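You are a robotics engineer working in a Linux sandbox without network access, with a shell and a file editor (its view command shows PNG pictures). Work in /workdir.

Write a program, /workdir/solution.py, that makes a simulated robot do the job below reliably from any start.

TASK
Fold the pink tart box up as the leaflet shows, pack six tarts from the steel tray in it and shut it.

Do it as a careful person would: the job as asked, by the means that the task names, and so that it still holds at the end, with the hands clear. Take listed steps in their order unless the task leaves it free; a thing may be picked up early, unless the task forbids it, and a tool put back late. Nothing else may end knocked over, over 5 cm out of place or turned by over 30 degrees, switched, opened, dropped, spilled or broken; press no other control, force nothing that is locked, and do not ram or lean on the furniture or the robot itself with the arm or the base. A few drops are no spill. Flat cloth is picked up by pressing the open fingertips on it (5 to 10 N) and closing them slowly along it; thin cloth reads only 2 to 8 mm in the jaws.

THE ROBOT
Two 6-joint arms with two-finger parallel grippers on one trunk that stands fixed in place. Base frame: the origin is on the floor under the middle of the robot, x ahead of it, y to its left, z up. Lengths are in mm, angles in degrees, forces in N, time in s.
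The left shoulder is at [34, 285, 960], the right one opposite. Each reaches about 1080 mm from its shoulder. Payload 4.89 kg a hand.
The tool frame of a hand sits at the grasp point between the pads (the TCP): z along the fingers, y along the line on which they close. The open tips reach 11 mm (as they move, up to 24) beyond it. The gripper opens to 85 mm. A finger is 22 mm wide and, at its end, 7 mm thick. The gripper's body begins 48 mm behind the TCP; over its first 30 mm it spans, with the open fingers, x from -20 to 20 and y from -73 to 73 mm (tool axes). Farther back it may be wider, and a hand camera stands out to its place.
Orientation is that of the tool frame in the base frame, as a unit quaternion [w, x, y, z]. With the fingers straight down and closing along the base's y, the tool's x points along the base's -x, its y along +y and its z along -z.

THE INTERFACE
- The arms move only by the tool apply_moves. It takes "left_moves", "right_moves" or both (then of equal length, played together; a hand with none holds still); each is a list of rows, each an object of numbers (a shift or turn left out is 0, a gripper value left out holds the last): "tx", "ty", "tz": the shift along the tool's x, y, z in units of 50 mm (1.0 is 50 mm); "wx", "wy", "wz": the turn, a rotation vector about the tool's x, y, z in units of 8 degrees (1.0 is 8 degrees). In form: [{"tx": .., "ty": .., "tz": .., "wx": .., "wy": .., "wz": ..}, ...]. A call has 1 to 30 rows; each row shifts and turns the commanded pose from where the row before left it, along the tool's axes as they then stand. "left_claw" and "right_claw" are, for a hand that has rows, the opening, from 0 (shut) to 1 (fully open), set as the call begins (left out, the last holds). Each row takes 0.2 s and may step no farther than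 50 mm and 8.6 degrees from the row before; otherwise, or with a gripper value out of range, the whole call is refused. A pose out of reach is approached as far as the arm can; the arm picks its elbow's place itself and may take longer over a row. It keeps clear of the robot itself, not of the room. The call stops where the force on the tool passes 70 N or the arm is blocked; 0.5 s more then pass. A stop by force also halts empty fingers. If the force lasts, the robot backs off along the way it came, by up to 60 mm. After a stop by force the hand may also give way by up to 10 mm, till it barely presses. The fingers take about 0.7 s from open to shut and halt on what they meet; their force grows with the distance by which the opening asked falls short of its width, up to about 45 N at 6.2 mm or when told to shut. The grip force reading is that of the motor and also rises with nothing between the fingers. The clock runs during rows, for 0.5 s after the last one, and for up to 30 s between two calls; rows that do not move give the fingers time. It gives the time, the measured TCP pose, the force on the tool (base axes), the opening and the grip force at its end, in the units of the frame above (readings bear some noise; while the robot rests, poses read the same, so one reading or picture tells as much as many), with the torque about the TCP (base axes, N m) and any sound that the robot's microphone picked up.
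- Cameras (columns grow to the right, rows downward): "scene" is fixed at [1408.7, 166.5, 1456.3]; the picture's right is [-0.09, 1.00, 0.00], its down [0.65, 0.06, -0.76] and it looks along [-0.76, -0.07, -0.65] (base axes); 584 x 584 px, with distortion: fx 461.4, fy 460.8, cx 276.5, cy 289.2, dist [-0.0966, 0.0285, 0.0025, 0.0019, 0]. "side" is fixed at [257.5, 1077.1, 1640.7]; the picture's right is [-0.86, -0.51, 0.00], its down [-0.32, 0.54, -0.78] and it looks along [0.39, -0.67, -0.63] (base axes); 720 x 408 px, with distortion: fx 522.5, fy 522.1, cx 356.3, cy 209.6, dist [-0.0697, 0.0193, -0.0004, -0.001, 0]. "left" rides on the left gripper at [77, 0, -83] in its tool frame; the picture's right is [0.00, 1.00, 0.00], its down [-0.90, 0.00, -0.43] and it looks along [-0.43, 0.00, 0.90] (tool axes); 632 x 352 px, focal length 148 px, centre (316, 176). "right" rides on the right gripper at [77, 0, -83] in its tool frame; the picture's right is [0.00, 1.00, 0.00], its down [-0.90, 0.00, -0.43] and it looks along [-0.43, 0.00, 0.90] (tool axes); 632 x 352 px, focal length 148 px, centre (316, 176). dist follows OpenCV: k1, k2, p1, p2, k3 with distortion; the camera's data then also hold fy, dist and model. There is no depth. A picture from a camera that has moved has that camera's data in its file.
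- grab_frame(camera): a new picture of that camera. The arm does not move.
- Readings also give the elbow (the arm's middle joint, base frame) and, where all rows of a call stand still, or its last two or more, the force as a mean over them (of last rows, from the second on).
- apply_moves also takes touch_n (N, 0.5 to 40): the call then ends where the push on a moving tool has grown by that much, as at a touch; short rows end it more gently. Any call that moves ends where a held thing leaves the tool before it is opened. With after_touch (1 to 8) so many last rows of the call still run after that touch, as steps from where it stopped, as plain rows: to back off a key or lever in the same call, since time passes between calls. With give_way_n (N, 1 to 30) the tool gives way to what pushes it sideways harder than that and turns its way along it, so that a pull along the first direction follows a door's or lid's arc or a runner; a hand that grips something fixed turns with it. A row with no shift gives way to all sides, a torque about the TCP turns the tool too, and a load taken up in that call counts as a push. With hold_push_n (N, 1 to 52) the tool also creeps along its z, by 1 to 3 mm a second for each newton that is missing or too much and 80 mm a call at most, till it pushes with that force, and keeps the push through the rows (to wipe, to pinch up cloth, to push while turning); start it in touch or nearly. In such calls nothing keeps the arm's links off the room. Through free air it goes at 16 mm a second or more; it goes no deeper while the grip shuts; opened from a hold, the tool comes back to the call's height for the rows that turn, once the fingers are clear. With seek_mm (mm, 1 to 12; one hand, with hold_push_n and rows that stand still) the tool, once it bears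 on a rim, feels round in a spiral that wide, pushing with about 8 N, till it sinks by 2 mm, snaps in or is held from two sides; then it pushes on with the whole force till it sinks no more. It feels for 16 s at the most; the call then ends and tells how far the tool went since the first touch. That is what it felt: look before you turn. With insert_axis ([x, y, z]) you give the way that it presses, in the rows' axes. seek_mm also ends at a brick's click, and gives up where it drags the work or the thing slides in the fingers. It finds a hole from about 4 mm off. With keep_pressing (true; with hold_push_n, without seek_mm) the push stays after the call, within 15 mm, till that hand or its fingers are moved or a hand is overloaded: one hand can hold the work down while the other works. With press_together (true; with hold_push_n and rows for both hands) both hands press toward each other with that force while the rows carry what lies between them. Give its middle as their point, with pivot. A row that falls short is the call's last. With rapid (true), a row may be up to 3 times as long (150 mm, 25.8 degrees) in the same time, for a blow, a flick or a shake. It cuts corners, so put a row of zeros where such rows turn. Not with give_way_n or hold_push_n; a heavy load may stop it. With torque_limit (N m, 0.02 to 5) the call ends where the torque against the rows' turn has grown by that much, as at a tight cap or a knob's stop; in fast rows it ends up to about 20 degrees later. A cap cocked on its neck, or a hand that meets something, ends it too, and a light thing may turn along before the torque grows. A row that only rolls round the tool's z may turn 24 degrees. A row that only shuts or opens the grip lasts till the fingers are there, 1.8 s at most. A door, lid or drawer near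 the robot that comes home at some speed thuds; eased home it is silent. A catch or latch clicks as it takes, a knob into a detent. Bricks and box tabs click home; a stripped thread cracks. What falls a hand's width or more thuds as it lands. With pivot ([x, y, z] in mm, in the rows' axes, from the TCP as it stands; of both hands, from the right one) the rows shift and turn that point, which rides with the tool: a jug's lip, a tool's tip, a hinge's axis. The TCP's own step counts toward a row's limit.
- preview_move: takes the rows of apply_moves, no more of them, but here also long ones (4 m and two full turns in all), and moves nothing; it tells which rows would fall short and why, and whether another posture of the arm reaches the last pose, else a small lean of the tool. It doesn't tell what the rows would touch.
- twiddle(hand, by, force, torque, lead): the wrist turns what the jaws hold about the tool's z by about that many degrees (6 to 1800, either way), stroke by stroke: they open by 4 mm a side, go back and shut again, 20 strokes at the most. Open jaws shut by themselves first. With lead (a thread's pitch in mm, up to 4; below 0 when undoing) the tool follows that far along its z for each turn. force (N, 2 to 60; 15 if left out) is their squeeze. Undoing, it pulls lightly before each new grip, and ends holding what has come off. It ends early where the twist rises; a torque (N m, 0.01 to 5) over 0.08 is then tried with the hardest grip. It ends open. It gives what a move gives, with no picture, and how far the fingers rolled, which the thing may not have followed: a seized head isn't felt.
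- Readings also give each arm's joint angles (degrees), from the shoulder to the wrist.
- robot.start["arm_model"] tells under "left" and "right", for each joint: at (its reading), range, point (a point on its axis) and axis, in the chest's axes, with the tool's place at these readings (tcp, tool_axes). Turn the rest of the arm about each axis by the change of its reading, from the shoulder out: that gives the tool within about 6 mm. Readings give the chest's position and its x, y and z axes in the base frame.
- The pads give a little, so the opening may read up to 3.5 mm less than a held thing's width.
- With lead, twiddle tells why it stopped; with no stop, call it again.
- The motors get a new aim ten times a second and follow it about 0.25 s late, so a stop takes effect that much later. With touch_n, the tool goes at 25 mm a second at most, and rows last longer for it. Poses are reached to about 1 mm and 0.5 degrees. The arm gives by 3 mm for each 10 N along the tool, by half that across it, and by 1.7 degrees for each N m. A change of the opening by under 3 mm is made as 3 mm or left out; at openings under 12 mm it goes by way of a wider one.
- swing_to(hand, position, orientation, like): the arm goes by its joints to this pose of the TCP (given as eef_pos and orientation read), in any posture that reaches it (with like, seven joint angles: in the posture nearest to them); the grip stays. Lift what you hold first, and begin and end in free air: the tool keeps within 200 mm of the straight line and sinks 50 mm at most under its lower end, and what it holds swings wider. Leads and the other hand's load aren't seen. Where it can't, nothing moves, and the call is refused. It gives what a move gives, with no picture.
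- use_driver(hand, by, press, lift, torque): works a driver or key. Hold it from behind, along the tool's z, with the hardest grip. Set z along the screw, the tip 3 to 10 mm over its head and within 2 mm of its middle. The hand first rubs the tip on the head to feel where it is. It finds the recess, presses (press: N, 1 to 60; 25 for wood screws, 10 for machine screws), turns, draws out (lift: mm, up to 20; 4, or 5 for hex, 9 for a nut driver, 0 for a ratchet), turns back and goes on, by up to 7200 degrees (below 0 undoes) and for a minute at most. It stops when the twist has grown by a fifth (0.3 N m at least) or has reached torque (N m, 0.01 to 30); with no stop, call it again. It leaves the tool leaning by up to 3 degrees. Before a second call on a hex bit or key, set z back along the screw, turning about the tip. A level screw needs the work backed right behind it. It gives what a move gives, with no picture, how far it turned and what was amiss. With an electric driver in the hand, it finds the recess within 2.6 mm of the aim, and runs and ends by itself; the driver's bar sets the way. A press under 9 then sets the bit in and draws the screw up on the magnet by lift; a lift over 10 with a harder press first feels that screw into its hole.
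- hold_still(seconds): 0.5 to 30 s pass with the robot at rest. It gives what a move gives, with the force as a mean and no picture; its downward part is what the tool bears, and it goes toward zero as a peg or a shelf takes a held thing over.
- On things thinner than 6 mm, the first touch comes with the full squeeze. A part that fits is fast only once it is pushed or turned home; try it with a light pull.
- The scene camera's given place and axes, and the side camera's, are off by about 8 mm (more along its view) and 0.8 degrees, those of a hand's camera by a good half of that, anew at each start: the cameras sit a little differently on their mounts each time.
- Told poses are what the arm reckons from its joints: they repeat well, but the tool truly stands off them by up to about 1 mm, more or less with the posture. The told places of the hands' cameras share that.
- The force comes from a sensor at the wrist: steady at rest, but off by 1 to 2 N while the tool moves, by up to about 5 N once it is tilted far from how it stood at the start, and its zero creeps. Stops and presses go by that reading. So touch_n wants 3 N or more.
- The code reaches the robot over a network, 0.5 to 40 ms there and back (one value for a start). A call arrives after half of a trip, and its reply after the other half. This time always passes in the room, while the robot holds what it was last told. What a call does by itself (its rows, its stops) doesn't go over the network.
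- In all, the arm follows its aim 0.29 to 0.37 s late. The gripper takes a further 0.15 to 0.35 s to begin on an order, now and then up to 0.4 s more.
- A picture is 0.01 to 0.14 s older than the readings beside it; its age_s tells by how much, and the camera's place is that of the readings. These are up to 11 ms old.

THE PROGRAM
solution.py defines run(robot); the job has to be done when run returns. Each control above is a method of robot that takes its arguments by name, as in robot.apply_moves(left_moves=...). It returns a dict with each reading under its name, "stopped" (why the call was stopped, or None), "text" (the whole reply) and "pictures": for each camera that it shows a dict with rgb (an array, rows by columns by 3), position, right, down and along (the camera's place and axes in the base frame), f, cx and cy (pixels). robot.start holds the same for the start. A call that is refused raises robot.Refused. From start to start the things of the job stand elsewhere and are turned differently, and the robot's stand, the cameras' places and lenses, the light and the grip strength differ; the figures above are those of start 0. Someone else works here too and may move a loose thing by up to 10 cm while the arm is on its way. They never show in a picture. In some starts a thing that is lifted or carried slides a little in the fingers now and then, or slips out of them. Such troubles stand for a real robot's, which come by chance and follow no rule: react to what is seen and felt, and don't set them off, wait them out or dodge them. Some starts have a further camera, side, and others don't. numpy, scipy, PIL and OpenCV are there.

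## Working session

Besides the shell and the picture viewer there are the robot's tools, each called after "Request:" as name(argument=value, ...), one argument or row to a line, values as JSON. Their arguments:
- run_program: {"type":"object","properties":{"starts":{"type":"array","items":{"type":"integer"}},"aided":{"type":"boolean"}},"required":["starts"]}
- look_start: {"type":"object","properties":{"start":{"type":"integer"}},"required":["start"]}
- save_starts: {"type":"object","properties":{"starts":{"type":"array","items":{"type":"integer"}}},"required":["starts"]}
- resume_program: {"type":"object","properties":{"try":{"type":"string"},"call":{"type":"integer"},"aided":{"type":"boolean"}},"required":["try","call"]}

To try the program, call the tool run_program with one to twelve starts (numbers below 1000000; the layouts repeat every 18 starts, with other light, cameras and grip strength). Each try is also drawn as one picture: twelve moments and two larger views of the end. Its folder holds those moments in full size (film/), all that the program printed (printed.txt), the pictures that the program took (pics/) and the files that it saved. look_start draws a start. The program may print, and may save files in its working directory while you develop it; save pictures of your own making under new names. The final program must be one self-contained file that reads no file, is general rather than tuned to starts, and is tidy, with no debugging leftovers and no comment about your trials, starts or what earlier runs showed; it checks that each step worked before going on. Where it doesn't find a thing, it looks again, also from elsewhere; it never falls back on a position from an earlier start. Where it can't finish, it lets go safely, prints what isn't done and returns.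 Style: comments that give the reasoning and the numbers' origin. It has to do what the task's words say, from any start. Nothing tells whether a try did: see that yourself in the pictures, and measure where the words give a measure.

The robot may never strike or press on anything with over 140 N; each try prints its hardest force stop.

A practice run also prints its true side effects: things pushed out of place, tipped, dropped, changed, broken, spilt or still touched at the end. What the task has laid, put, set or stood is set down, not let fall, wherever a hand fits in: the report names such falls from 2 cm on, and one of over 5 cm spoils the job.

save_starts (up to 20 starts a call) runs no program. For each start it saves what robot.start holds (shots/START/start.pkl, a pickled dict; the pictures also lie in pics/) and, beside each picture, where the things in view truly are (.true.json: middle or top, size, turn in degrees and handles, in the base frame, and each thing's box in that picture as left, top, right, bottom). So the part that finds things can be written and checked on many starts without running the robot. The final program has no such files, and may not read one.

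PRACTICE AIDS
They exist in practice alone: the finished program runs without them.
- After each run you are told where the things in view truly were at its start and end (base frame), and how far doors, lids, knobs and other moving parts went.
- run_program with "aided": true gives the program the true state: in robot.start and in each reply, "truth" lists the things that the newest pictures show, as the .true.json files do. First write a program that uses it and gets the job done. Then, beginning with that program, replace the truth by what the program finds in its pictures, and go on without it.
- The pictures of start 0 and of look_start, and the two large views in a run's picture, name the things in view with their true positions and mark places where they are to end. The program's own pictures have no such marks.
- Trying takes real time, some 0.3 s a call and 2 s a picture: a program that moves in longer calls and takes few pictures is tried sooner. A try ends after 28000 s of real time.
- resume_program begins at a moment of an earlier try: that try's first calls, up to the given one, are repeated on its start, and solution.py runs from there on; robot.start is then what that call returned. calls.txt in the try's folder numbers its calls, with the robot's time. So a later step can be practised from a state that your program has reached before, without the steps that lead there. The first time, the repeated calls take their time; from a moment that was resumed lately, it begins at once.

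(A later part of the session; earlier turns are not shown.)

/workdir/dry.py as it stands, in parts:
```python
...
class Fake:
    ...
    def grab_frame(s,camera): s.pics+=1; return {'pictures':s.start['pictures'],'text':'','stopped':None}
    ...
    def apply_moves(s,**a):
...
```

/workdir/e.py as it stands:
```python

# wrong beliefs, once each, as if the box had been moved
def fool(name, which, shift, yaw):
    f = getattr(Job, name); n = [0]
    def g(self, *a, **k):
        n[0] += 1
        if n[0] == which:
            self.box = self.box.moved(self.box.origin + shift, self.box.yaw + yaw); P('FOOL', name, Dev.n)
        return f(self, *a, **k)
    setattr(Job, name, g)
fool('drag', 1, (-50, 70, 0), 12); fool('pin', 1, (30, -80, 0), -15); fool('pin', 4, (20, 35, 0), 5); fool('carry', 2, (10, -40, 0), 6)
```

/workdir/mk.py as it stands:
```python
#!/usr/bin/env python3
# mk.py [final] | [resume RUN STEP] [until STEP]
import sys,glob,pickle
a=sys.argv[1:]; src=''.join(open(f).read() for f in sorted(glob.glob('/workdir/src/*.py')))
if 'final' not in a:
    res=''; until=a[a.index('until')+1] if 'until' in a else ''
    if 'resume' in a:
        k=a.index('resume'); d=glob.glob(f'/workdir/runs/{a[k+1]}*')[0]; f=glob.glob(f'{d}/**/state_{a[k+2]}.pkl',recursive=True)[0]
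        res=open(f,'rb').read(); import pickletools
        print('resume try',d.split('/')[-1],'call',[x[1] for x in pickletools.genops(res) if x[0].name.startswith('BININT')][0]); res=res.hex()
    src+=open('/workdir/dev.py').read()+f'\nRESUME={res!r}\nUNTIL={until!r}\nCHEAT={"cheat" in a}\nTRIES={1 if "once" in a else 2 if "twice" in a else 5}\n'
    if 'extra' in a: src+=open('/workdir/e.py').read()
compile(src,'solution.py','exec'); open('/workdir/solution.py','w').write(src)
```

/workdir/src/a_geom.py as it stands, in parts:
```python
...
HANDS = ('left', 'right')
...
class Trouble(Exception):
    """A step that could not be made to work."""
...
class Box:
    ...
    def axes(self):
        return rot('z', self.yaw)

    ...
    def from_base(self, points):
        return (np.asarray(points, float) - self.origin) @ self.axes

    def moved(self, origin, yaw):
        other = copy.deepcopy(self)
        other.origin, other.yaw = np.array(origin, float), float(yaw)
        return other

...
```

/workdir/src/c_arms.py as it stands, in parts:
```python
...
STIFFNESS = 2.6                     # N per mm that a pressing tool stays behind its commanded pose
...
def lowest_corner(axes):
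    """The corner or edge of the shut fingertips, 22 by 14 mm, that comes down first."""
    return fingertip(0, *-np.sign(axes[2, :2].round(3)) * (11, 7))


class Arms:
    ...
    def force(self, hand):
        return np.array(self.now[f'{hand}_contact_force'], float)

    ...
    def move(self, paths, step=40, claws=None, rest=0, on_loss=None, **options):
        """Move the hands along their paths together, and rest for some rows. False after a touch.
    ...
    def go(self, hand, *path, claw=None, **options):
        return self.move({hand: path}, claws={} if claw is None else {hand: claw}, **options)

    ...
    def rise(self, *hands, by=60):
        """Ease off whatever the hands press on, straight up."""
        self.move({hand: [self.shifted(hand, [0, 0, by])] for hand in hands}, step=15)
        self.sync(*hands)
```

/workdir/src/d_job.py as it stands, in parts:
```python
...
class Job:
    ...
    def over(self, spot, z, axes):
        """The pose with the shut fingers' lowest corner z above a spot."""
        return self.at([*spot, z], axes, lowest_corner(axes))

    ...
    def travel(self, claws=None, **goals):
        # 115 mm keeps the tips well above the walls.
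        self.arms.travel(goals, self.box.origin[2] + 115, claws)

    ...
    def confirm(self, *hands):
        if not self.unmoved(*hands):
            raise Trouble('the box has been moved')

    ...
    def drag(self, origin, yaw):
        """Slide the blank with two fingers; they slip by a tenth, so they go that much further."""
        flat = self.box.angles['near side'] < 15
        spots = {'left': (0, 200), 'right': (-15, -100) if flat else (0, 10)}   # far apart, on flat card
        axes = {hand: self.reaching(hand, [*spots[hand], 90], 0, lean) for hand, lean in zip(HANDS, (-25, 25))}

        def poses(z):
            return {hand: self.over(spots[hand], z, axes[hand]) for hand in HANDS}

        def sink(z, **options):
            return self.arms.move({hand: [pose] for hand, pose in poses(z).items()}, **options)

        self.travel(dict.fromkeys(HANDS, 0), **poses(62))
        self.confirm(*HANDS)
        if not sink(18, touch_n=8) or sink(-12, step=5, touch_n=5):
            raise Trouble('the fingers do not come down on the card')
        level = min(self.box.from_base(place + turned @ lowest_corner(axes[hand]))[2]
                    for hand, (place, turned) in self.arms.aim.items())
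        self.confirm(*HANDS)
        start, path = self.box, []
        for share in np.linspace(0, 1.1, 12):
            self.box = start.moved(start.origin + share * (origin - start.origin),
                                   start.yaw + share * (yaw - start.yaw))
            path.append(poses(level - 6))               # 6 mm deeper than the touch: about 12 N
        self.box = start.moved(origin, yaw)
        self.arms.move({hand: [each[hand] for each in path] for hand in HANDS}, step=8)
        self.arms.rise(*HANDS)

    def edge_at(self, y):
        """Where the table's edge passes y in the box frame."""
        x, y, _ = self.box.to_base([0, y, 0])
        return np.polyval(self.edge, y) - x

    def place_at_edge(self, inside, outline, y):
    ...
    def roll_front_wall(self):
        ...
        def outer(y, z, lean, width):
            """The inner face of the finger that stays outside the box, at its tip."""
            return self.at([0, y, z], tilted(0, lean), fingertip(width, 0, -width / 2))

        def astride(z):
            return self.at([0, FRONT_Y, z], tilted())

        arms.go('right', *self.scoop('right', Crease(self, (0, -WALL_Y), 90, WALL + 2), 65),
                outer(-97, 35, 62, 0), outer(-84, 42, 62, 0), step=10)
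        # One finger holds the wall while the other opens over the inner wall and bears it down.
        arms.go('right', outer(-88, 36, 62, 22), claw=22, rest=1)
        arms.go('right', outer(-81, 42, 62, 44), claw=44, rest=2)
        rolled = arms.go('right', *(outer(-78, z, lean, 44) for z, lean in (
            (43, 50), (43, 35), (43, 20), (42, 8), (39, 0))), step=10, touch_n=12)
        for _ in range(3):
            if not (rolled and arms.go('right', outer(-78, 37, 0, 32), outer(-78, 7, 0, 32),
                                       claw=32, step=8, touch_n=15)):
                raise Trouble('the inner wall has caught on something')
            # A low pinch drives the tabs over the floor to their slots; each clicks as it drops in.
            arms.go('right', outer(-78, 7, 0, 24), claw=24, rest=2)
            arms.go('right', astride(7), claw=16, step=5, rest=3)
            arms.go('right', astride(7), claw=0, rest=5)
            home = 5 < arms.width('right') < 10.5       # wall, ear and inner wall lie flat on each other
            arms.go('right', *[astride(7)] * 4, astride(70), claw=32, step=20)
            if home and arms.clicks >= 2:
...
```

```bash
cd /workdir; for s in 108 112; do grep -E "roll_front" runs/067_start$s/detail.txt | cut -c1-130; done; python3 - <<'E'
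for s in (108,112):
    L=[l.split() for l in open(f'runs/057_start{s}/calls.txt') if l[0].isdigit()]
    print(s,' '.join(f"{l[0]}:{float(l[1])-float(p[1]):.1f}" if l[3]!='grab_frame' else 'P' for p,l in list(zip(L,L[1:]))[115:200]))
E
```

```text
== roll_front_wall #122 t=237.8 [595.9 169.7 740.4] -0.8
#130 261.3 roll_front_wall:1043 r[ 1 -84 41]F[ 8 -2 4]w0 FW=81 
#131 262.9 roll_front_wall:1046 r[ 1 -83 46]F[ 8 -1 6]w22 
#132 264.1 roll_front_wall:1047 r[ 1 -69 60]F[ 8 -1 5]w44 
#133 266.6 roll_front_wall:1048 r[ 1 -56 39]F[ 0 -4 6]w45 FW=87 wt=93 iw=19 
#134 268.3 roll_front_wall:1051 r[ 1 -60 27]F[-1 0 3]w32 STOP 3 the held thi FW=89 wt=99 iw=38 
#135 269.7 roll_front_wall:1051 r[ -0 -62 6]F[2 2 2]w32 iw=56 
#136 270.9 roll_front_wall:1055 r[ -1 -64 6]F[ 0 8 -0]w25 iw=63 
#137 272.8 roll_front_wall:1056 r[ -1 -68 7]F[ 2 4 -0]w18 STOP 5 the held thi wt=82 iw=86 
#138 274.2 roll_front_wall:1056 r[ -1 -68 7]F[-1 2 0]w18 STOP 1 the held thi 
#139 275.7 roll_front_wall:1056 r[ -0 -68 7]F[-1 2 -2]w17 STOP 1 the held thi iw=88 
#140 276.5 roll_front_wall:1056 r[ -0 -69 7]F[-0 12 -1]w17 
#141 278.7 roll_front_wall:1057 r[ -0 -73 8]F[-1 2 1]w8 wt=73 iw=107 
#142 281.5 roll_front_wall:1059 r[ 0 -73 70]F[0 0 0]w32 wt=84 iw=95 heard: click, click
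#143 282.9 roll_front_wall:1065 r[ 0 -73 58]F[0 0 1]w0 
#144 284.3 roll_front_wall:1066 r[ 0 -72 55]F[-1 -1 12]w0 wt=87 iw=92 
#145 285.7 roll_front_wall:1067 r[ 1 -74 109]F[0 0 0]w0 ns=90 fs=90 
== roll_front_wall #136 t=264.9 [701.8 303.1 738.7] -0.7
#144 287.7 roll_front_wall:1043 r[ 1 -85 41]F[ 1 -2 -1]w0 nfe=89 FW=80 
#145 289.5 roll_front_wall:1046 r[ 1 -84 46]F[ 1 -1 2]w22 FW=85 
#146 290.7 roll_front_wall:1047 r[ 1 -70 60]F[ 1 -1 -1]w44 FW=78 
#147 293.3 roll_front_wall:1048 r[ 1 -57 41]F[4 1 5]w44 iw=22 wt=91 FW=86 
#148 295.4 roll_front_wall:1051 r[ 1 -62 7]F[-0 1 3]w32 iw=56 wt=99 FW=89 ffe=90 
#149 296.6 roll_front_wall:1055 r[ 1 -64 6]F[ 2 7 -1]w25 iw=63 
#150 298.6 roll_front_wall:1056 r[ 0 -67 7]F[-0 2 0]w19 STOP 5 the held thi iw=83 wt=84 
#151 300.8 roll_front_wall:1056 r[ -0 -68 8]F[-1 2 1]w17 STOP 2 the held thi iw=89 wt=80 
#152 301.6 roll_front_wall:1056 r[ -0 -69 8]F[ 2 12 -1]w17 
#153 303.9 roll_front_wall:1057 r[ -0 -73 8]F[1 4 2]w8 iw=108 wt=73 
#154 307.6 roll_front_wall:1059 r[ -0 -73 70]F[ 1 -0 -0]w32 iw=95 wt=85 heard: click, click
#155 309.1 roll_front_wall:1065 r[ -0 -73 58]F[ 0 -0 0]w0 
#156 310.6 roll_front_wall:1066 r[ -0 -73 56]F[-2 -1 13]w0 iw=92 wt=87 
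#157 312.2 roll_front_wall:1067 r[ -1 -74 109]F[ 1 0 -0]w0 ns=90 fs=90 
108 117:2.0 118:1.4 119:4.0 P P 122:4.7 P 124:4.8 P P 127:2.3 128:1.7 P P 131:3.0 132:1.4 133:3.6 P P 136:4.8 P 138:2.8 139:1.4 P 141:5.0 142:4.3 143:4.8 144:1.6 145:1.2 146:2.7 147:2.0 148:1.8 149:1.4 150:1.9 151:3.8 P P 154:5.8 P 156:2.8 157:1.4 P 159:5.2 160:4.3 161:4.8 162:1.6 163:1.2 164:2.5 165:2.0 166:1.2 167:1.6 168:2.4 169:3.6 170:1.5 171:1.4 172:1.4 173:1.4 174:4.8 P P 177:5.5 P 179:2.9 180:1.4 P 182:5.3 183:0.8 184:1.6 185:0.8 186:1.0 187:4.0 188:3.8 189:2.4 190:4.4 P 192:4.5 193:1.0 194:1.6 195:0.8 196:1.0 197:4.0 198:3.8 199:2.4 200:4.2 P
112 117:1.1 118:1.3 119:1.4 120:1.5 121:5.0 P P 124:6.1 P 126:2.8 127:1.5 P 129:6.0 130:3.5 131:5.6 132:2.1 133:1.5 134:4.0 P P 137:5.1 P 139:2.8 140:1.5 P 142:4.9 143:3.6 144:4.8 145:1.7 146:1.3 147:2.7 148:2.1 149:1.7 150:1.4 151:1.3 152:3.9 P P 155:5.6 P 157:4.9 P P 160:2.5 161:1.6 P P 164:3.1 165:1.5 166:3.6 P P 169:4.9 P 171:2.9 172:1.4 P 174:6.0 175:3.5 176:4.9 177:1.1 178:1.3 179:2.7 180:1.7 181:1.5 182:1.3 183:2.1 184:1.0 185:2.3 186:2.8 187:1.5 188:1.5 189:1.4 190:1.5 191:5.0 P P 194:3.9 P 196:4.9 P P 199:2.5 200:1.5 P
```

```bash
cd /workdir; python3 - <<'E'
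p='src/d_job.py'
s=open(p).read()
old=s[s.index("        def poses(z):\n            return {hand: self.over(spots"):s.index("    def edge_at(")]
new='''        def poses(z):
            return {hand: self.over(spots[hand], z - deeper[hand], axes[hand]) for hand in HANDS}

        def sink(z, **options):
            return arms.move({hand: [pose] for hand, pose in poses(z).items()}, **options)

        self.travel(dict.fromkeys(HANDS, 0), **poses(62))
        idle = {hand: arms.force(hand)[2] for hand in HANDS}
        self.confirm(*HANDS)
        if not sink(18, touch_n=8) or sink(-12, step=5, touch_n=5):
            raise Trouble('the fingers do not come down on the card')
        level = min(self.box.from_base(place + turned @ lowest_corner(axes[hand]))[2]
                    for hand, (place, turned) in arms.aim.items())
        self.confirm(*HANDS)
        # A finger that presses less than the other one cannot turn the card, so both get 15 N.
        sink(level - 5, rest=3)
        deeper.update({hand: 5 + (15 + idle[hand] - arms.force(hand)[2]) / STIFFNESS for hand in HANDS})
        start, path = self.box, []
        for share in np.linspace(0, 1.1, 12):
            self.box = start.moved(start.origin + share * (origin - start.origin),
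                                   start.yaw + share * (yaw - start.yaw))
            path.append(poses(level))
        self.box = start.moved(origin, yaw)
        arms.move({hand: [each[hand] for each in path] for hand in HANDS}, step=8)
        arms.rise(*HANDS)

'''
s=s.replace(old,new)
old="        flat = self.box.angles['near side'] < 15\n"
assert old in s
s=s.replace(old,"        arms, flat, deeper = self.arms, self.box.angles['near side'] < 15, dict.fromkeys(HANDS, 0)\n")
open(p,'w').write(s)
E
cat > solution.py <<'E'
def run(robot):
    r = robot.start
    print(r['clock'], r['right_eef_pos'], r['right_gripper_width'], r['right_gripper_force'], r['right_contact_force'], r['left_contact_force'], r['stopped'])
    robot.grab_frame(camera='right'); robot.grab_frame(camera='left'); robot.grab_frame(camera='scene')
E
```

```text
(no output)
```

Request:
resume_program(
  try="057_start108",
  call=147,
)

```text
start 108: the program ran to its end; ended at 287 s after 3 calls; force stops 0; side effects: tart box inner is still touched; tart box is still touched; picture: runs/068_start108/film.png
truly, at the start (base frame, mm): pink tart box middle [727.0, 247.0, 741.0], turned -20.0 degrees; tart middle [800.0, -111.0, 754.0], turned 104.0 degrees; pink tart box inside top [727.0, 248.0, 742.0], turned -20.0 degrees; tart middle [770.0, -266.0, 754.0], turned 12.0 degrees; tart middle [692.0, -251.0, 754.0], turned -11.0 degrees; tart middle [706.0, -174.0, 754.0], turned 35.0 degrees; tart middle [785.0, -188.0, 754.0], turned 58.0 degrees; tart middle [721.0, -96.0, 754.0], turned 81.0 degrees; steel tray middle [746.0, -181.0, 746.0], turned -11.0 degrees; pink tart box left front ear middle [572.0, 194.0, 741.0], turned to -0.0 degrees (shut 90.0,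 open 0.0); pink tart box left side middle [607.0, 290.0, 741.0], turned to 0.0 degrees (shut 90.0, open 0.0); pink tart box front wall middle [692.0, 151.0, 741.0], turned to -0.0 degrees (shut 90.0, open 0.0); pink tart box wall top middle [682.0, 123.0, 741.0], turned to -0.0 degrees (shut 90.0, open 0.0); pink tart box inner wall middle [672.0, 96.0, 741.0], turned to -0.0 degrees (shut 90.0, open 0.0); pink tart box left back ear middle [642.0, 385.0, 741.0], turned to 0.0 degrees (shut 90.0, open 0.0); pink tart box back wall middle [762.0, 342.0, 741.0], turned to -0.0 degrees (shut 90.0, open 0.0)
truly, at the end (base frame, mm): pink tart box middle [598.0, 171.0, 741.0], turned -1.0 degrees; tart middle [800.0, -111.0, 754.0], turned 104.0 degrees; pink tart box inside top [598.0, 172.0, 742.0], turned -1.0 degrees; tart middle [770.0, -266.0, 754.0], turned 12.0 degrees; tart middle [692.0, -251.0, 754.0], turned -11.0 degrees; tart middle [706.0, -174.0, 754.0], turned 35.0 degrees; tart middle [785.0, -188.0, 754.0], turned 58.0 degrees; tart middle [721.0, -96.0, 754.0], turned 81.0 degrees; pink tart box inner wall middle [597.0, 120.0, 791.0], turned to 11.7 degrees (shut 90.0, open 0.0); pink tart box wall top middle [597.0, 92.0, 794.0], turned to 92.4 degrees (shut 90.0, open 0.0); pink tart box front wall middle [597.0, 92.0, 767.0], turned to 82.9 degrees (shut 90.0, open 0.0); pink tart box back wall middle [599.0, 273.0, 741.0], turned to 0.0 degrees (shut 90.0, open 0.0); pink tart box left back ear middle [526.0, 246.0, 767.0], turned to 87.5 degrees (shut 90.0, open 0.0); pink tart box right back ear middle [671.0, 244.0, 767.0], turned to 87.0 degrees (shut 90.0, open 0.0); pink tart box right front ear middle [669.0, 97.0, 767.0], turned to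 89.3 degrees (shut 90.0, open 0.0); pink tart box left front ear middle [525.0, 99.0, 767.0], turned to 89.2 degrees (shut 90.0, open 0.0)
truly, parts that move: pink tart box left front ear turns from 90 (shut) to 0 (open) degrees: -0 at the start, -79.8 to 164.4 on the way, 89.2 at the end; pink tart box left side turns from 90 (shut) to 0 (open) degrees: 0 at the start, -1.9 to 163.6 on the way, 88.1 at the end; pink tart box front wall turns from 90 (shut) to 0 (open) degrees: -0 at the start, -0.1 to 85.5 on the way, 82.9 at the end; pink tart box wall top turns from 90 (shut) to 0 (open) degrees: -0 at the start, -0 to 128.4 on the way, 92.4 at the end; pink tart box inner wall turns from 90 (shut) to 0 (open) degrees: -0 at the start, -0 to 15 on the way, 11.7 at the end; pink tart box left back ear turns from 90 (shut) to 0 (open) degrees: 0 at the start, -79.8 to 166.1 on the way, 87.5 at the end; pink tart box back wall turns from 90 (shut) to 0 (open) degrees: -0 at the start, -0.1 to -0 on the way, 0 at the end; pink tart box right front ear turns from 90 (shut) to 0 (open) degrees: -0 at the start, -79.8 to 165.4 on the way, 89.3 at the end
286.9 [597.5, 111.2, 806.3] 58.3 0.4 [1.4, 0.2, 1.1] [-6.0, 1.3, 40.7] None
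```

Request:
resume_program(
  try="057_start112",
  call=148,
)

```text
start 112: the program ran to its end; ended at 293 s after 3 calls; force stops 0; side effects: tart box is still touched; tart box inner is still touched; picture: runs/069_start112/film.png
truly, at the start (base frame, mm): pink tart box middle [811.0, 294.0, 741.0], turned -21.0 degrees; tart middle [790.0, -61.0, 754.0], turned 71.0 degrees; pink tart box inside top [812.0, 296.0, 742.0], turned -21.0 degrees; tart middle [793.0, -139.0, 754.0], turned 25.0 degrees; tart middle [710.0, -64.0, 754.0], turned 48.0 degrees; tart middle [713.0, -143.0, 754.0], turned 2.0 degrees; tart middle [707.0, 15.0, 754.0], turned 94.0 degrees; tart middle [787.0, 18.0, 754.0], turned 117.0 degrees; pink tart box left front ear middle [656.0, 244.0, 741.0], turned to -0.0 degrees (shut 90.0, open 0.0); pink tart box left side middle [692.0, 339.0, 741.0], turned to 0.0 degrees (shut 90.0, open 0.0); pink tart box front wall middle [775.0, 199.0, 741.0], turned to -0.0 degrees (shut 90.0, open 0.0); pink tart box wall top middle [765.0, 172.0, 741.0], turned to -0.0 degrees (shut 90.0, open 0.0); steel tray middle [750.0, -62.0, 746.0], turned 2.0 degrees; pink tart box inner wall middle [755.0, 145.0, 741.0], turned to -0.0 degrees (shut 90.0, open 0.0); pink tart box left back ear middle [728.0, 434.0, 741.0], turned to 0.0 degrees (shut 90.0, open 0.0); pink tart box back wall middle [847.0, 390.0, 741.0], turned to -0.0 degrees (shut 90.0, open 0.0)
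truly, at the end (base frame, mm): pink tart box middle [704.0, 305.0, 741.0], turned -1.0 degrees; tart middle [790.0, -61.0, 754.0], turned 71.0 degrees; pink tart box inside top [704.0, 307.0, 742.0], turned -1.0 degrees; tart middle [793.0, -139.0, 754.0], turned 25.0 degrees; tart middle [710.0, -64.0, 754.0], turned 48.0 degrees; tart middle [713.0, -143.0, 754.0], turned 2.0 degrees; tart middle [707.0, 15.0, 754.0], turned 94.0 degrees; tart middle [787.0, 18.0, 754.0], turned 117.0 degrees; pink tart box inner wall middle [703.0, 257.0, 790.0], turned to 7.2 degrees (shut 90.0, open 0.0); pink tart box wall top middle [702.0, 229.0, 794.0], turned to 94.8 degrees (shut 90.0, open 0.0); pink tart box front wall middle [702.0, 228.0, 768.0], turned to 85.6 degrees (shut 90.0, open 0.0); pink tart box back wall middle [706.0, 407.0, 741.0], turned to 0.0 degrees (shut 90.0, open 0.0); pink tart box left back ear middle [633.0, 380.0, 767.0], turned to 88.4 degrees (shut 90.0, open 0.0); pink tart box right back ear middle [778.0, 378.0, 767.0], turned to 87.3 degrees (shut 90.0, open 0.0); pink tart box right front ear middle [775.0, 231.0, 767.0], turned to 89.4 degrees (shut 90.0, open 0.0); pink tart box left front ear middle [631.0, 234.0, 767.0], turned to 89.4 degrees (shut 90.0, open 0.0)
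truly, parts that move: pink tart box left front ear turns from 90 (shut) to 0 (open) degrees: -0 at the start, -79.8 to 165.4 on the way, 89.4 at the end; pink tart box left side turns from 90 (shut) to 0 (open) degrees: 0 at the start, -0.6 to 163.9 on the way, 89.2 at the end; pink tart box front wall turns from 90 (shut) to 0 (open) degrees: -0 at the start, -0.1 to 86.7 on the way, 85.6 at the end; pink tart box wall top turns from 90 (shut) to 0 (open) degrees: -0 at the start, -0 to 132.4 on the way, 94.8 at the end; pink tart box inner wall turns from 90 (shut) to 0 (open) degrees: -0 at the start, -0 to 10.6 on the way, 7.2 at the end; pink tart box left back ear turns from 90 (shut) to 0 (open) degrees: 0 at the start, -79.8 to 167 on the way, 88.4 at the end; pink tart box back wall turns from 90 (shut) to 0 (open) degrees: -0 at the start, -0.1 to -0 on the way, 0 at the end; pink tart box right front ear turns from 90 (shut) to 0 (open) degrees: -0 at the start, -79.6 to 165.7 on the way, 89.4 at the end
293.0 [703.9, 247.0, 805.5] 58.9 0.4 [0.9, -0.4, 1.3] [-5.1, 0.2, 39.5] None
```

```bash
cd /workdir; python3 - <<'E'
import glob,cv2,numpy as np
rows=[]
for d in ('068_start108','069_start112'):
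    r=sorted(glob.glob(f'runs/{d}/pics/*right.png'))[-1]; l=sorted(glob.glob(f'runs/{d}/pics/*left.png'))[-1]; s=sorted(glob.glob(f'runs/{d}/pics/*scene.png'))[-1]
    print(r,l,s)
    rows.append(np.hstack([cv2.resize(cv2.imread(f),None,fx=1.3,fy=1.3,interpolation=cv2.INTER_CUBIC) for f in (r,l)]))
cv2.imwrite('v/a.png',np.vstack(rows))
E
grep -h "roll_front_wall:10[0-9]* " runs/05[0-5]*/detail.txt runs/067*/detail.txt | grep "w4[45] " | grep -E "r\[ *-?[0-9]+ -5" | cut -c1-110
```

```text
runs/068_start108/pics/180_right.png runs/068_start108/pics/181_left.png runs/068_start108/pics/182_scene.png
runs/069_start112/pics/181_right.png runs/069_start112/pics/182_left.png runs/069_start112/pics/183_scene.png
#117 246.6 roll_front_wall:1000 r[ 1 -57 39]F[-1 -1 3]w44 iw=14 wt=98 FW=88 ffe=90 
#118 247.5 roll_front_wall:1000 r[ 1 -56 41]F[-0 -4 7]w45 iw=22 wt=90 nfe=90 FW=85 
#117 249.6 roll_front_wall:1000 r[ 0 -57 39]F[-1 -3 6]w45 iw=21 wt=91 FW=86 
#132 275.6 roll_front_wall:1000 r[ 2 -56 40]F[ 0 -3 5]w45 iw=19 wt=93 nfe=90 FW=86 
#131 264.6 roll_front_wall:1000 r[ -0 -56 37]F[ 0 -1 3]w44 iw=14 wt=97 FW=88 ffe=92 
#117 247.1 roll_front_wall:1000 r[ -1 -56 39]F[-1 -1 6]w44 iw=19 wt=94 nfe=90 FW=87 
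#135 277.0 roll_front_wall:1000 r[ 0 -56 38]F[-1 -3 4]w44 FW=88 wt=98 iw=14 ffe=90 
#118 246.4 roll_front_wall:1000 r[ 3 -56 39]F[-0 -2 4]w45 iw=17 FW=87 wt=95 ffe=90 
#132 271.9 roll_front_wall:1000 r[ 0 -56 38]F[-1 -1 4]w44 iw=14 nfe=92 wt=97 ffe=92 FW=89 
#119 255.4 roll_front_wall:1000 r[ -0 -56 39]F[ 0 -1 4]w44 iw=13 nfe=90 wt=98 FW=88 ffe=90 
#132 269.2 roll_front_wall:1000 r[ 1 -56 38]F[-1 -2 4]w44 iw=14 wt=98 FW=88 
#167 338.7 roll_front_wall:1037 r[ 1 -56 39]F[ 0 -0 4]w44 iw=12 nfe=90 wt=98 FW=88 
#156 320.1 roll_front_wall:1047 r[ 1 -56 39]F[ 0 -3 3]w45 iw=12 wt=98 FW=88 nfe=90 
#133 266.6 roll_front_wall:1048 r[ 1 -56 39]F[ 0 -4 6]w45 FW=87 wt=93 iw=19 
#176 338.6 roll_front_wall:1048 r[ 2 -57 38]F[ 1 -2 4]w44 iw=19 wt=94 FW=87 ffe=90 
#147 293.3 roll_front_wall:1048 r[ 1 -57 41]F[4 1 5]w44 iw=22 wt=91 FW=86 
```

View /workdir/v/a.png

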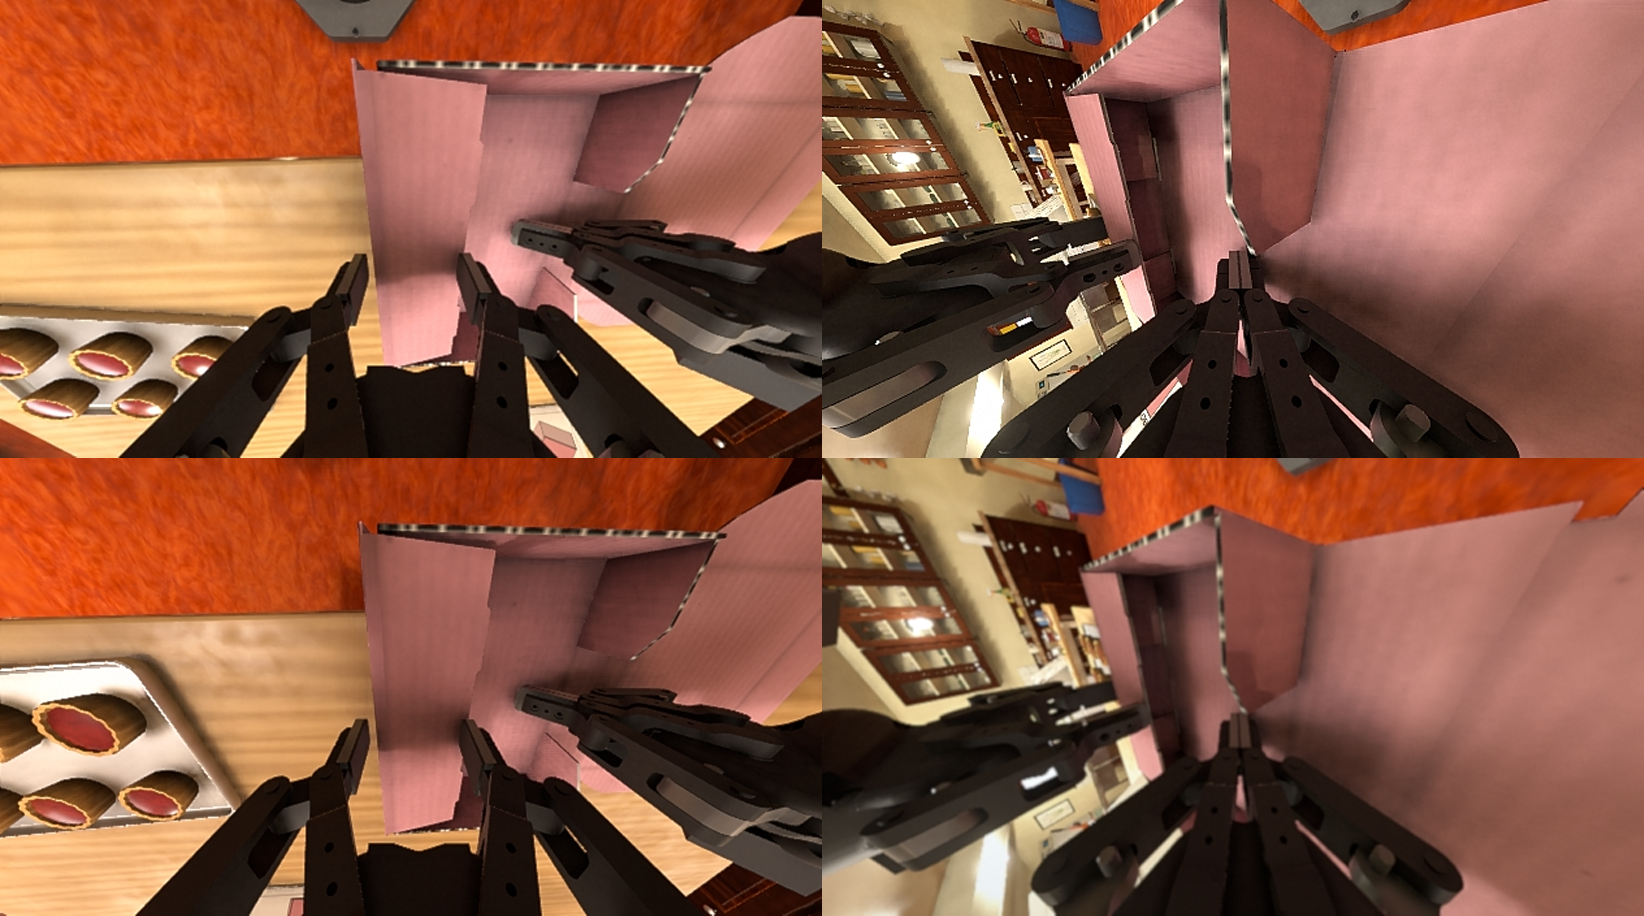

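```bash
cd /workdir; cat > solution.py <<'E'
def run(robot):
    def show(r): print(r['clock'], r['right_eef_pos'], r['right_orientation'], r['right_gripper_width'], r['right_contact_force'], r['stopped'])
    show(robot.start)
    z = dict(tx=0, ty=0, tz=0, wx=0, wy=0, wz=0)
    show(robot.apply_moves(right_moves=[{**z, 'tz': 0.06}], touch_n=20))
    show(robot.apply_moves(right_moves=[{**z, 'tz': 0.04, 'ty': -0.12}] + [{**z, 'tz': 0.15}] * 2, right_claw=32 / 85, touch_n=20))
    show(robot.apply_moves(right_moves=[{**z, 'tz': 0.15}] * 2, touch_n=20))
E
```

```text
(no output)
```

Request:
resume_program(
  try="057_start108",
  call=146,
)

```text
start 108: the program ran to its end; ended at 288 s after 3 calls; force stops 0; side effects: tart box inner is still touched; tart box is still touched; picture: runs/070_start108/film.png
truly, at the start (base frame, mm): pink tart box middle [727.0, 247.0, 741.0], turned -20.0 degrees; tart middle [800.0, -111.0, 754.0], turned 104.0 degrees; pink tart box inside top [727.0, 248.0, 742.0], turned -20.0 degrees; tart middle [770.0, -266.0, 754.0], turned 12.0 degrees; tart middle [692.0, -251.0, 754.0], turned -11.0 degrees; tart middle [706.0, -174.0, 754.0], turned 35.0 degrees; tart middle [785.0, -188.0, 754.0], turned 58.0 degrees; tart middle [721.0, -96.0, 754.0], turned 81.0 degrees; steel tray middle [746.0, -181.0, 746.0], turned -11.0 degrees; pink tart box left front ear middle [572.0, 194.0, 741.0], turned to -0.0 degrees (shut 90.0, open 0.0); pink tart box left side middle [607.0, 290.0, 741.0], turned to 0.0 degrees (shut 90.0, open 0.0); pink tart box front wall middle [692.0, 151.0, 741.0], turned to -0.0 degrees (shut 90.0, open 0.0); pink tart box wall top middle [682.0, 123.0, 741.0], turned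 to -0.0 degrees (shut 90.0, open 0.0); pink tart box inner wall middle [672.0, 96.0, 741.0], turned to -0.0 degrees (shut 90.0, open 0.0); pink tart box left back ear middle [642.0, 385.0, 741.0], turned to 0.0 degrees (shut 90.0, open 0.0); pink tart box back wall middle [762.0, 342.0, 741.0], turned to -0.0 degrees (shut 90.0, open 0.0)
truly, at the end (base frame, mm): pink tart box middle [598.0, 171.0, 741.0], turned -1.0 degrees; tart middle [800.0, -111.0, 754.0], turned 104.0 degrees; pink tart box inside top [598.0, 172.0, 742.0], turned -1.0 degrees; tart middle [770.0, -266.0, 754.0], turned 12.0 degrees; tart middle [692.0, -251.0, 754.0], turned -11.0 degrees; tart middle [706.0, -174.0, 754.0], turned 35.0 degrees; tart middle [785.0, -188.0, 754.0], turned 58.0 degrees; tart middle [721.0, -96.0, 754.0], turned 81.0 degrees; pink tart box inner wall middle [597.0, 112.0, 770.0], turned to 54.2 degrees (shut 90.0, open 0.0); pink tart box front wall middle [597.0, 95.0, 768.0], turned to 88.9 degrees (shut 90.0, open 0.0); pink tart box wall top middle [597.0, 97.0, 793.0], turned to 98.6 degrees (shut 90.0, open 0.0); pink tart box back wall middle [599.0, 273.0, 741.0], turned to 0.0 degrees (shut 90.0, open 0.0); pink tart box right front ear middle [669.0, 97.0, 767.0], turned to 89.6 degrees (shut 90.0, open 0.0); pink tart box left front ear middle [525.0, 99.0, 767.0], turned to 89.6 degrees (shut 90.0, open 0.0); pink tart box left back ear middle [526.0, 246.0, 767.0], turned to 87.5 degrees (shut 90.0, open 0.0); pink tart box right back ear middle [671.0, 244.0, 767.0], turned to 87.0 degrees (shut 90.0, open 0.0)
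truly, parts that move: pink tart box left front ear turns from 90 (shut) to 0 (open) degrees: -0 at the start, -79.8 to 164.4 on the way, 89.6 at the end; pink tart box left side turns from 90 (shut) to 0 (open) degrees: 0 at the start, -1.9 to 163.6 on the way, 88.1 at the end; pink tart box front wall turns from 90 (shut) to 0 (open) degrees: -0 at the start, -0.1 to 88.9 on the way, 88.9 at the end; pink tart box wall top turns from 90 (shut) to 0 (open) degrees: -0 at the start, -0 to 128.4 on the way, 98.6 at the end; pink tart box inner wall turns from 90 (shut) to 0 (open) degrees: -0 at the start, -0 to 54.2 on the way, 54.2 at the end; pink tart box left back ear turns from 90 (shut) to 0 (open) degrees: 0 at the start, -79.8 to 166.1 on the way, 87.5 at the end; pink tart box back wall turns from 90 (shut) to 0 (open) degrees: -0 at the start, -0.1 to -0 on the way, 0 at the end; pink tart box right front ear turns from 90 (shut) to 0 (open) degrees: -0 at the start, -79.8 to 165.4 on the way, 89.6 at the end
284.9 [597.9, 111.9, 806.4] [0.0, 0.007, 0.999, 0.033] 44.4 [1.9, 0.6, 1.6] stopped in row 9 (right hand): the force on the tool changed by as much as was asked; the commanded pose now lies on the row's line, as far along as the tool got
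285.7 [598.0, 111.8, 804.5] [-0.001, 0.006, 0.999, 0.034] 44.1 [-0.1, -0.8, 4.0] None
287.1 [597.4, 107.4, 787.0] [-0.001, 0.006, 0.999, 0.034] 31.3 [2.0, 1.6, 4.5] None
288.4 [597.8, 108.0, 770.5] [-0.002, 0.006, 0.999, 0.033] 31.3 [0.2, 1.4, 2.9] None
```

```bash
cd /workdir; python3 - <<'E'
p='src/d_job.py'
s=open(p).read()
old="""        rolled = arms.go('right', *(outer(-78, z, lean, 44) for z, lean in (
            (43, 50), (43, 35), (43, 20), (42, 8), (39, 0))), step=10, touch_n=12)
"""
new="""        # Folding and friction change the force by up to 12 N or so; 20 N mean a jam.
        rolled = arms.go('right', *(outer(-78, z, lean, 44) for z, lean in (
            (43, 50), (43, 35), (43, 20), (42, 8), (39, 0))), step=10, touch_n=20)
"""
assert old in s; s=s.replace(old,new)
old="claw=32, step=8, touch_n=15)):"
assert old in s; s=s.replace(old,"claw=32, step=8, touch_n=20)):")
open(p,'w').write(s)
E
python3 mk.py until fold_sides
```

```text
(no output)
```

Request:
run_program(
  starts=[110,112,116],
  aided=true,
)

```text
start 110: the program ran to its end; ended at 79 s after 48 calls; force stops 0; side effects: none; picture: runs/071_start110/film.png
truly, at the start (base frame, mm): pink tart box middle [714.0, 113.0, 741.0], turned 18.0 degrees; tart middle [783.0, -249.0, 754.0], turned 111.0 degrees; pink tart box inside top [713.0, 114.0, 742.0], turned 18.0 degrees; tart middle [623.0, -323.0, 754.0], turned 180.0 degrees; tart middle [701.0, -326.0, 754.0], turned 134.0 degrees; tart middle [780.0, -328.0, 754.0], turned 88.0 degrees; tart middle [704.0, -246.0, 754.0], turned 157.0 degrees; tart middle [625.0, -243.0, 754.0], turned -157.0 degrees; pink tart box left side middle [592.0, 74.0, 741.0], turned to 0.0 degrees (shut 90.0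, open 0.0); pink tart box left front ear middle [623.0, -23.0, 741.0], turned to -0.0 degrees (shut 90.0, open 0.0); pink tart box left back ear middle [561.0, 170.0, 741.0], turned to 0.0 degrees (shut 90.0, open 0.0); pink tart box front wall middle [745.0, 15.0, 741.0], turned to -0.0 degrees (shut 90.0, open 0.0); pink tart box back wall middle [683.0, 210.0, 741.0], turned to -0.0 degrees (shut 90.0, open 0.0); pink tart box wall top middle [753.0, -12.0, 741.0], turned to -0.0 degrees (shut 90.0, open 0.0); pink tart box left lid wing middle [540.0, 270.0, 741.0], turned to 0.0 degrees (shut 90.0, open 0.0); steel tray middle [703.0, -286.0, 746.0], turned 88.0 degrees
truly, at the end (base frame, mm): pink tart box middle [599.0, 129.0, 741.0], turned 1.0 degrees; tart middle [783.0, -249.0, 754.0], turned 111.0 degrees; pink tart box inside top [599.0, 130.0, 743.0], turned 1.0 degrees; tart middle [623.0, -323.0, 754.0], turned 180.0 degrees; tart middle [701.0, -326.0, 754.0], turned 134.0 degrees; tart middle [780.0, -328.0, 754.0], turned 88.0 degrees; tart middle [704.0, -246.0, 754.0], turned 157.0 degrees; tart middle [625.0, -243.0, 754.0], turned -157.0 degrees; pink tart box front wall middle [602.0, 27.0, 741.0], turned to 0.0 degrees (shut 90.0, open 0.0); pink tart box wall top middle [602.0, -3.0, 741.0], turned to 0.1 degrees (shut 90.0, open 0.0); pink tart box lid flap middle [592.0, 421.0, 741.0], turned to 0.0 degrees (shut 90.0, open 0.0); pink tart box inner wall middle [603.0, -31.0, 741.0], turned to -0.0 degrees (shut 90.0, open 0.0); pink tart box left front ear middle [474.0, 23.0, 741.0], turned to 0.0 degrees (shut 90.0, open 0.0); pink tart box left side middle [472.0, 125.0, 741.0], turned to 0.0 degrees (shut 90.0, open 0.0); pink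 tart box lid middle [594.0, 328.0, 741.0], turned to 0.0 degrees (shut 90.0, open 0.0); pink tart box right front ear middle [729.0, 30.0, 741.0], turned to 0.0 degrees (shut 90.0, open 0.0)
truly, parts that move: pink tart box left side turns from 90 (shut) to 0 (open) degrees: 0 at the start, 0 to 0 on the way, 0 at the end; pink tart box left front ear turns from 90 (shut) to 0 (open) degrees: -0 at the start, -0 to -0 on the way, 0 at the end; pink tart box left back ear turns from 90 (shut) to 0 (open) degrees: 0 at the start, 0 to 0 on the way, 0 at the end; pink tart box front wall turns from 90 (shut) to 0 (open) degrees: -0 at the start, -0 to -0 on the way, 0 at the end; pink tart box back wall turns from 90 (shut) to 0 (open) degrees: -0 at the start, -0 to -0 on the way, -0 at the end; pink tart box wall top turns from 90 (shut) to 0 (open) degrees: -0 at the start, -0 to 0.1 on the way, 0.1 at the end; pink tart box left lid wing turns from 90 (shut) to 0 (open) degrees: 0 at the start, 0 to 0.1 on the way, 0.1 at the end; pink tart box inner wall turns from 90 (shut) to 0 (open) degrees: -0 at the start, -0 to -0 on the way, -0 at the end
end clicks 0 bw=0 lid=0 flap=0 nw=0 fw=0

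start 112: the program ran to its end; ended at 104 s after 64 calls; force stops 0; side effects: none; picture: runs/071_start112/film.png
truly, at the start (base frame, mm): pink tart box middle [811.0, 294.0, 741.0], turned -21.0 degrees; tart middle [790.0, -61.0, 754.0], turned 71.0 degrees; pink tart box inside top [812.0, 296.0, 742.0], turned -21.0 degrees; tart middle [793.0, -139.0, 754.0], turned 25.0 degrees; tart middle [710.0, -64.0, 754.0], turned 48.0 degrees; tart middle [713.0, -143.0, 754.0], turned 2.0 degrees; tart middle [707.0, 15.0, 754.0], turned 94.0 degrees; tart middle [787.0, 18.0, 754.0], turned 117.0 degrees; pink tart box left front ear middle [656.0, 244.0, 741.0], turned to -0.0 degrees (shut 90.0, open 0.0); pink tart box left side middle [692.0, 339.0, 741.0], turned to 0.0 degrees (shut 90.0, open 0.0); pink tart box front wall middle [775.0, 199.0, 741.0], turned to -0.0 degrees (shut 90.0, open 0.0); pink tart box wall top middle [765.0, 172.0, 741.0], turned to -0.0 degrees (shut 90.0, open 0.0); steel tray middle [750.0, -62.0, 746.0], turned 2.0 degrees; pink tart box inner wall middle [755.0, 145.0, 741.0], turned to -0.0 degrees (shut 90.0, open 0.0); pink tart box left back ear middle [728.0, 434.0, 741.0], turned to 0.0 degrees (shut 90.0, open 0.0); pink tart box back wall middle [847.0, 390.0, 741.0], turned to -0.0 degrees (shut 90.0, open 0.0)
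truly, at the end (base frame, mm): pink tart box middle [698.0, 293.0, 741.0], turned -1.0 degrees; tart middle [790.0, -61.0, 754.0], turned 71.0 degrees; pink tart box inside top [698.0, 295.0, 743.0], turned -1.0 degrees; tart middle [793.0, -139.0, 754.0], turned 25.0 degrees; tart middle [710.0, -64.0, 754.0], turned 48.0 degrees; tart middle [713.0, -143.0, 754.0], turned 2.0 degrees; tart middle [707.0, 15.0, 754.0], turned 94.0 degrees; tart middle [787.0, 18.0, 754.0], turned 117.0 degrees; pink tart box front wall middle [697.0, 191.0, 741.0], turned to 0.0 degrees (shut 90.0, open 0.0); pink tart box wall top middle [697.0, 162.0, 741.0], turned to 0.1 degrees (shut 90.0, open 0.0); pink tart box inner wall middle [697.0, 133.0, 741.0], turned to 0.0 degrees (shut 90.0, open 0.0); pink tart box lid flap middle [701.0, 586.0, 741.0], turned to 0.0 degrees (shut 90.0, open 0.0); pink tart box left front ear middle [570.0, 192.0, 741.0], turned to 0.0 degrees (shut 90.0, open 0.0); pink tart box left side middle [571.0, 294.0, 741.0], turned to 0.0 degrees (shut 90.0, open 0.0); pink tart box lid middle [700.0, 493.0, 741.0], turned to 0.0 degrees (shut 90.0, open 0.0); pink tart box right front ear middle [825.0, 190.0, 741.0], turned to 0.0 degrees (shut 90.0, open 0.0)
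truly, parts that move: pink tart box left front ear turns from 90 (shut) to 0 (open) degrees: -0 at the start, -0 to -0 on the way, 0 at the end; pink tart box left side turns from 90 (shut) to 0 (open) degrees: 0 at the start, 0 to 0 on the way, 0 at the end; pink tart box front wall turns from 90 (shut) to 0 (open) degrees: -0 at the start, -0 to -0 on the way, 0 at the end; pink tart box wall top turns from 90 (shut) to 0 (open) degrees: -0 at the start, -0 to 0.1 on the way, 0.1 at the end; pink tart box inner wall turns from 90 (shut) to 0 (open) degrees: -0 at the start, -0 to -0 on the way, 0 at the end; pink tart box left back ear turns from 90 (shut) to 0 (open) degrees: 0 at the start, 0 to 0 on the way, -0 at the end; pink tart box back wall turns from 90 (shut) to 0 (open) degrees: -0 at the start, -0 to -0 on the way, -0 at the end; pink tart box right front ear turns from 90 (shut) to 0 (open) degrees: -0 at the start, -0 to -0 on the way, 0 at the end
 confirm#9 unmoved:725 gain614
TROUBLE #9 the box has been moved get_ready:871 bring_to_edge:848
Trouble: the box has been moved.
end clicks 0 bw=0 lid=0 flap=0 nw=0 fw=0

start 116: the program ran to its end; ended at 80 s after 49 calls; force stops 0; side effects: none; picture: runs/071_start116/film.png
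truly, at the start (base frame, mm): pink tart box middle [727.0, 31.0, 741.0], turned 17.0 degrees; tart middle [595.0, -290.0, 754.0], turned -85.0 degrees; pink tart box inside top [727.0, 32.0, 742.0], turned 17.0 degrees; tart middle [670.0, -315.0, 754.0], turned -39.0 degrees; tart middle [621.0, -214.0, 754.0], turned -108.0 degrees; tart middle [771.0, -265.0, 754.0], turned -16.0 degrees; tart middle [745.0, -340.0, 754.0], turned 7.0 degrees; tart middle [696.0, -240.0, 754.0], turned -62.0 degrees; pink tart box back wall middle [698.0, 128.0, 741.0], turned to -0.0 degrees (shut 90.0, open 0.0); pink tart box left back ear middle [576.0, 91.0, 741.0], turned to 0.0 degrees (shut 90.0, open 0.0); pink tart box left side middle [605.0, -6.0, 741.0], turned to 0.0 degrees (shut 90.0, open 0.0); pink tart box lid middle [670.0, 222.0, 741.0], turned to 0.0 degrees (shut 90.0, open 0.0); pink tart box left lid wing middle [556.0, 191.0, 741.0], turned to 0.0 degrees (shut 90.0, open 0.0); pink tart box front wall middle [756.0, -67.0, 741.0], turned to -0.0 degrees (shut 90.0, open 0.0); pink tart box right back ear middle [820.0, 164.0, 741.0], turned to 0.0 degrees (shut 90.0, open 0.0); pink tart box right side middle [849.0, 67.0, 741.0], turned to 0.0 degrees (shut 90.0, open 0.0)
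truly, at the end (base frame, mm): pink tart box middle [594.0, 129.0, 741.0], turned 1.0 degrees; tart middle [595.0, -290.0, 754.0], turned -85.0 degrees; pink tart box inside top [594.0, 130.0, 743.0], turned 1.0 degrees; tart middle [670.0, -315.0, 754.0], turned -39.0 degrees; tart middle [621.0, -214.0, 754.0], turned -108.0 degrees; tart middle [771.0, -265.0, 754.0], turned -16.0 degrees; tart middle [745.0, -340.0, 754.0], turned 7.0 degrees; tart middle [696.0, -240.0, 754.0], turned -62.0 degrees; pink tart box front wall middle [595.0, 27.0, 741.0], turned to 0.0 degrees (shut 90.0, open 0.0); pink tart box wall top middle [596.0, -2.0, 741.0], turned to 0.1 degrees (shut 90.0, open 0.0); pink tart box inner wall middle [596.0, -31.0, 741.0], turned to -0.0 degrees (shut 90.0, open 0.0); pink tart box lid flap middle [591.0, 422.0, 741.0], turned to 0.0 degrees (shut 90.0, open 0.0); pink tart box left front ear middle [468.0, 25.0, 741.0], turned to 0.1 degrees (shut 90.0, open 0.0); pink tart box left side middle [467.0, 127.0, 741.0], turned to 0.0 degrees (shut 90.0, open 0.0); pink tart box lid middle [592.0, 328.0, 741.0], turned to 0.0 degrees (shut 90.0, open 0.0); pink tart box right front ear middle [723.0, 28.0, 741.0], turned to 0.0 degrees (shut 90.0, open 0.0)
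truly, parts that move: pink tart box back wall turns from 90 (shut) to 0 (open) degrees: -0 at the start, -0 to -0 on the way, -0 at the end; pink tart box left back ear turns from 90 (shut) to 0 (open) degrees: 0 at the start, 0 to 0 on the way, -0 at the end; pink tart box left side turns from 90 (shut) to 0 (open) degrees: 0 at the start, 0 to 0 on the way, 0 at the end; pink tart box lid turns from 90 (shut) to 0 (open) degrees: 0 at the start, 0 to 0 on the way, 0 at the end; pink tart box left lid wing turns from 90 (shut) to 0 (open) degrees: 0 at the start, 0 to 0.1 on the way, 0.1 at the end; pink tart box front wall turns from 90 (shut) to 0 (open) degrees: -0 at the start, -0 to -0 on the way, 0 at the end; pink tart box right back ear turns from 90 (shut) to 0 (open) degrees: 0 at the start, 0 to 0 on the way, 0 at the end; pink tart box right side turns from 90 (shut) to 0 (open) degrees: 0 at the start, 0 to 0 on the way, 0 at the end
end clicks 0 bw=0 lid=0 flap=0 nw=0 fw=0
```

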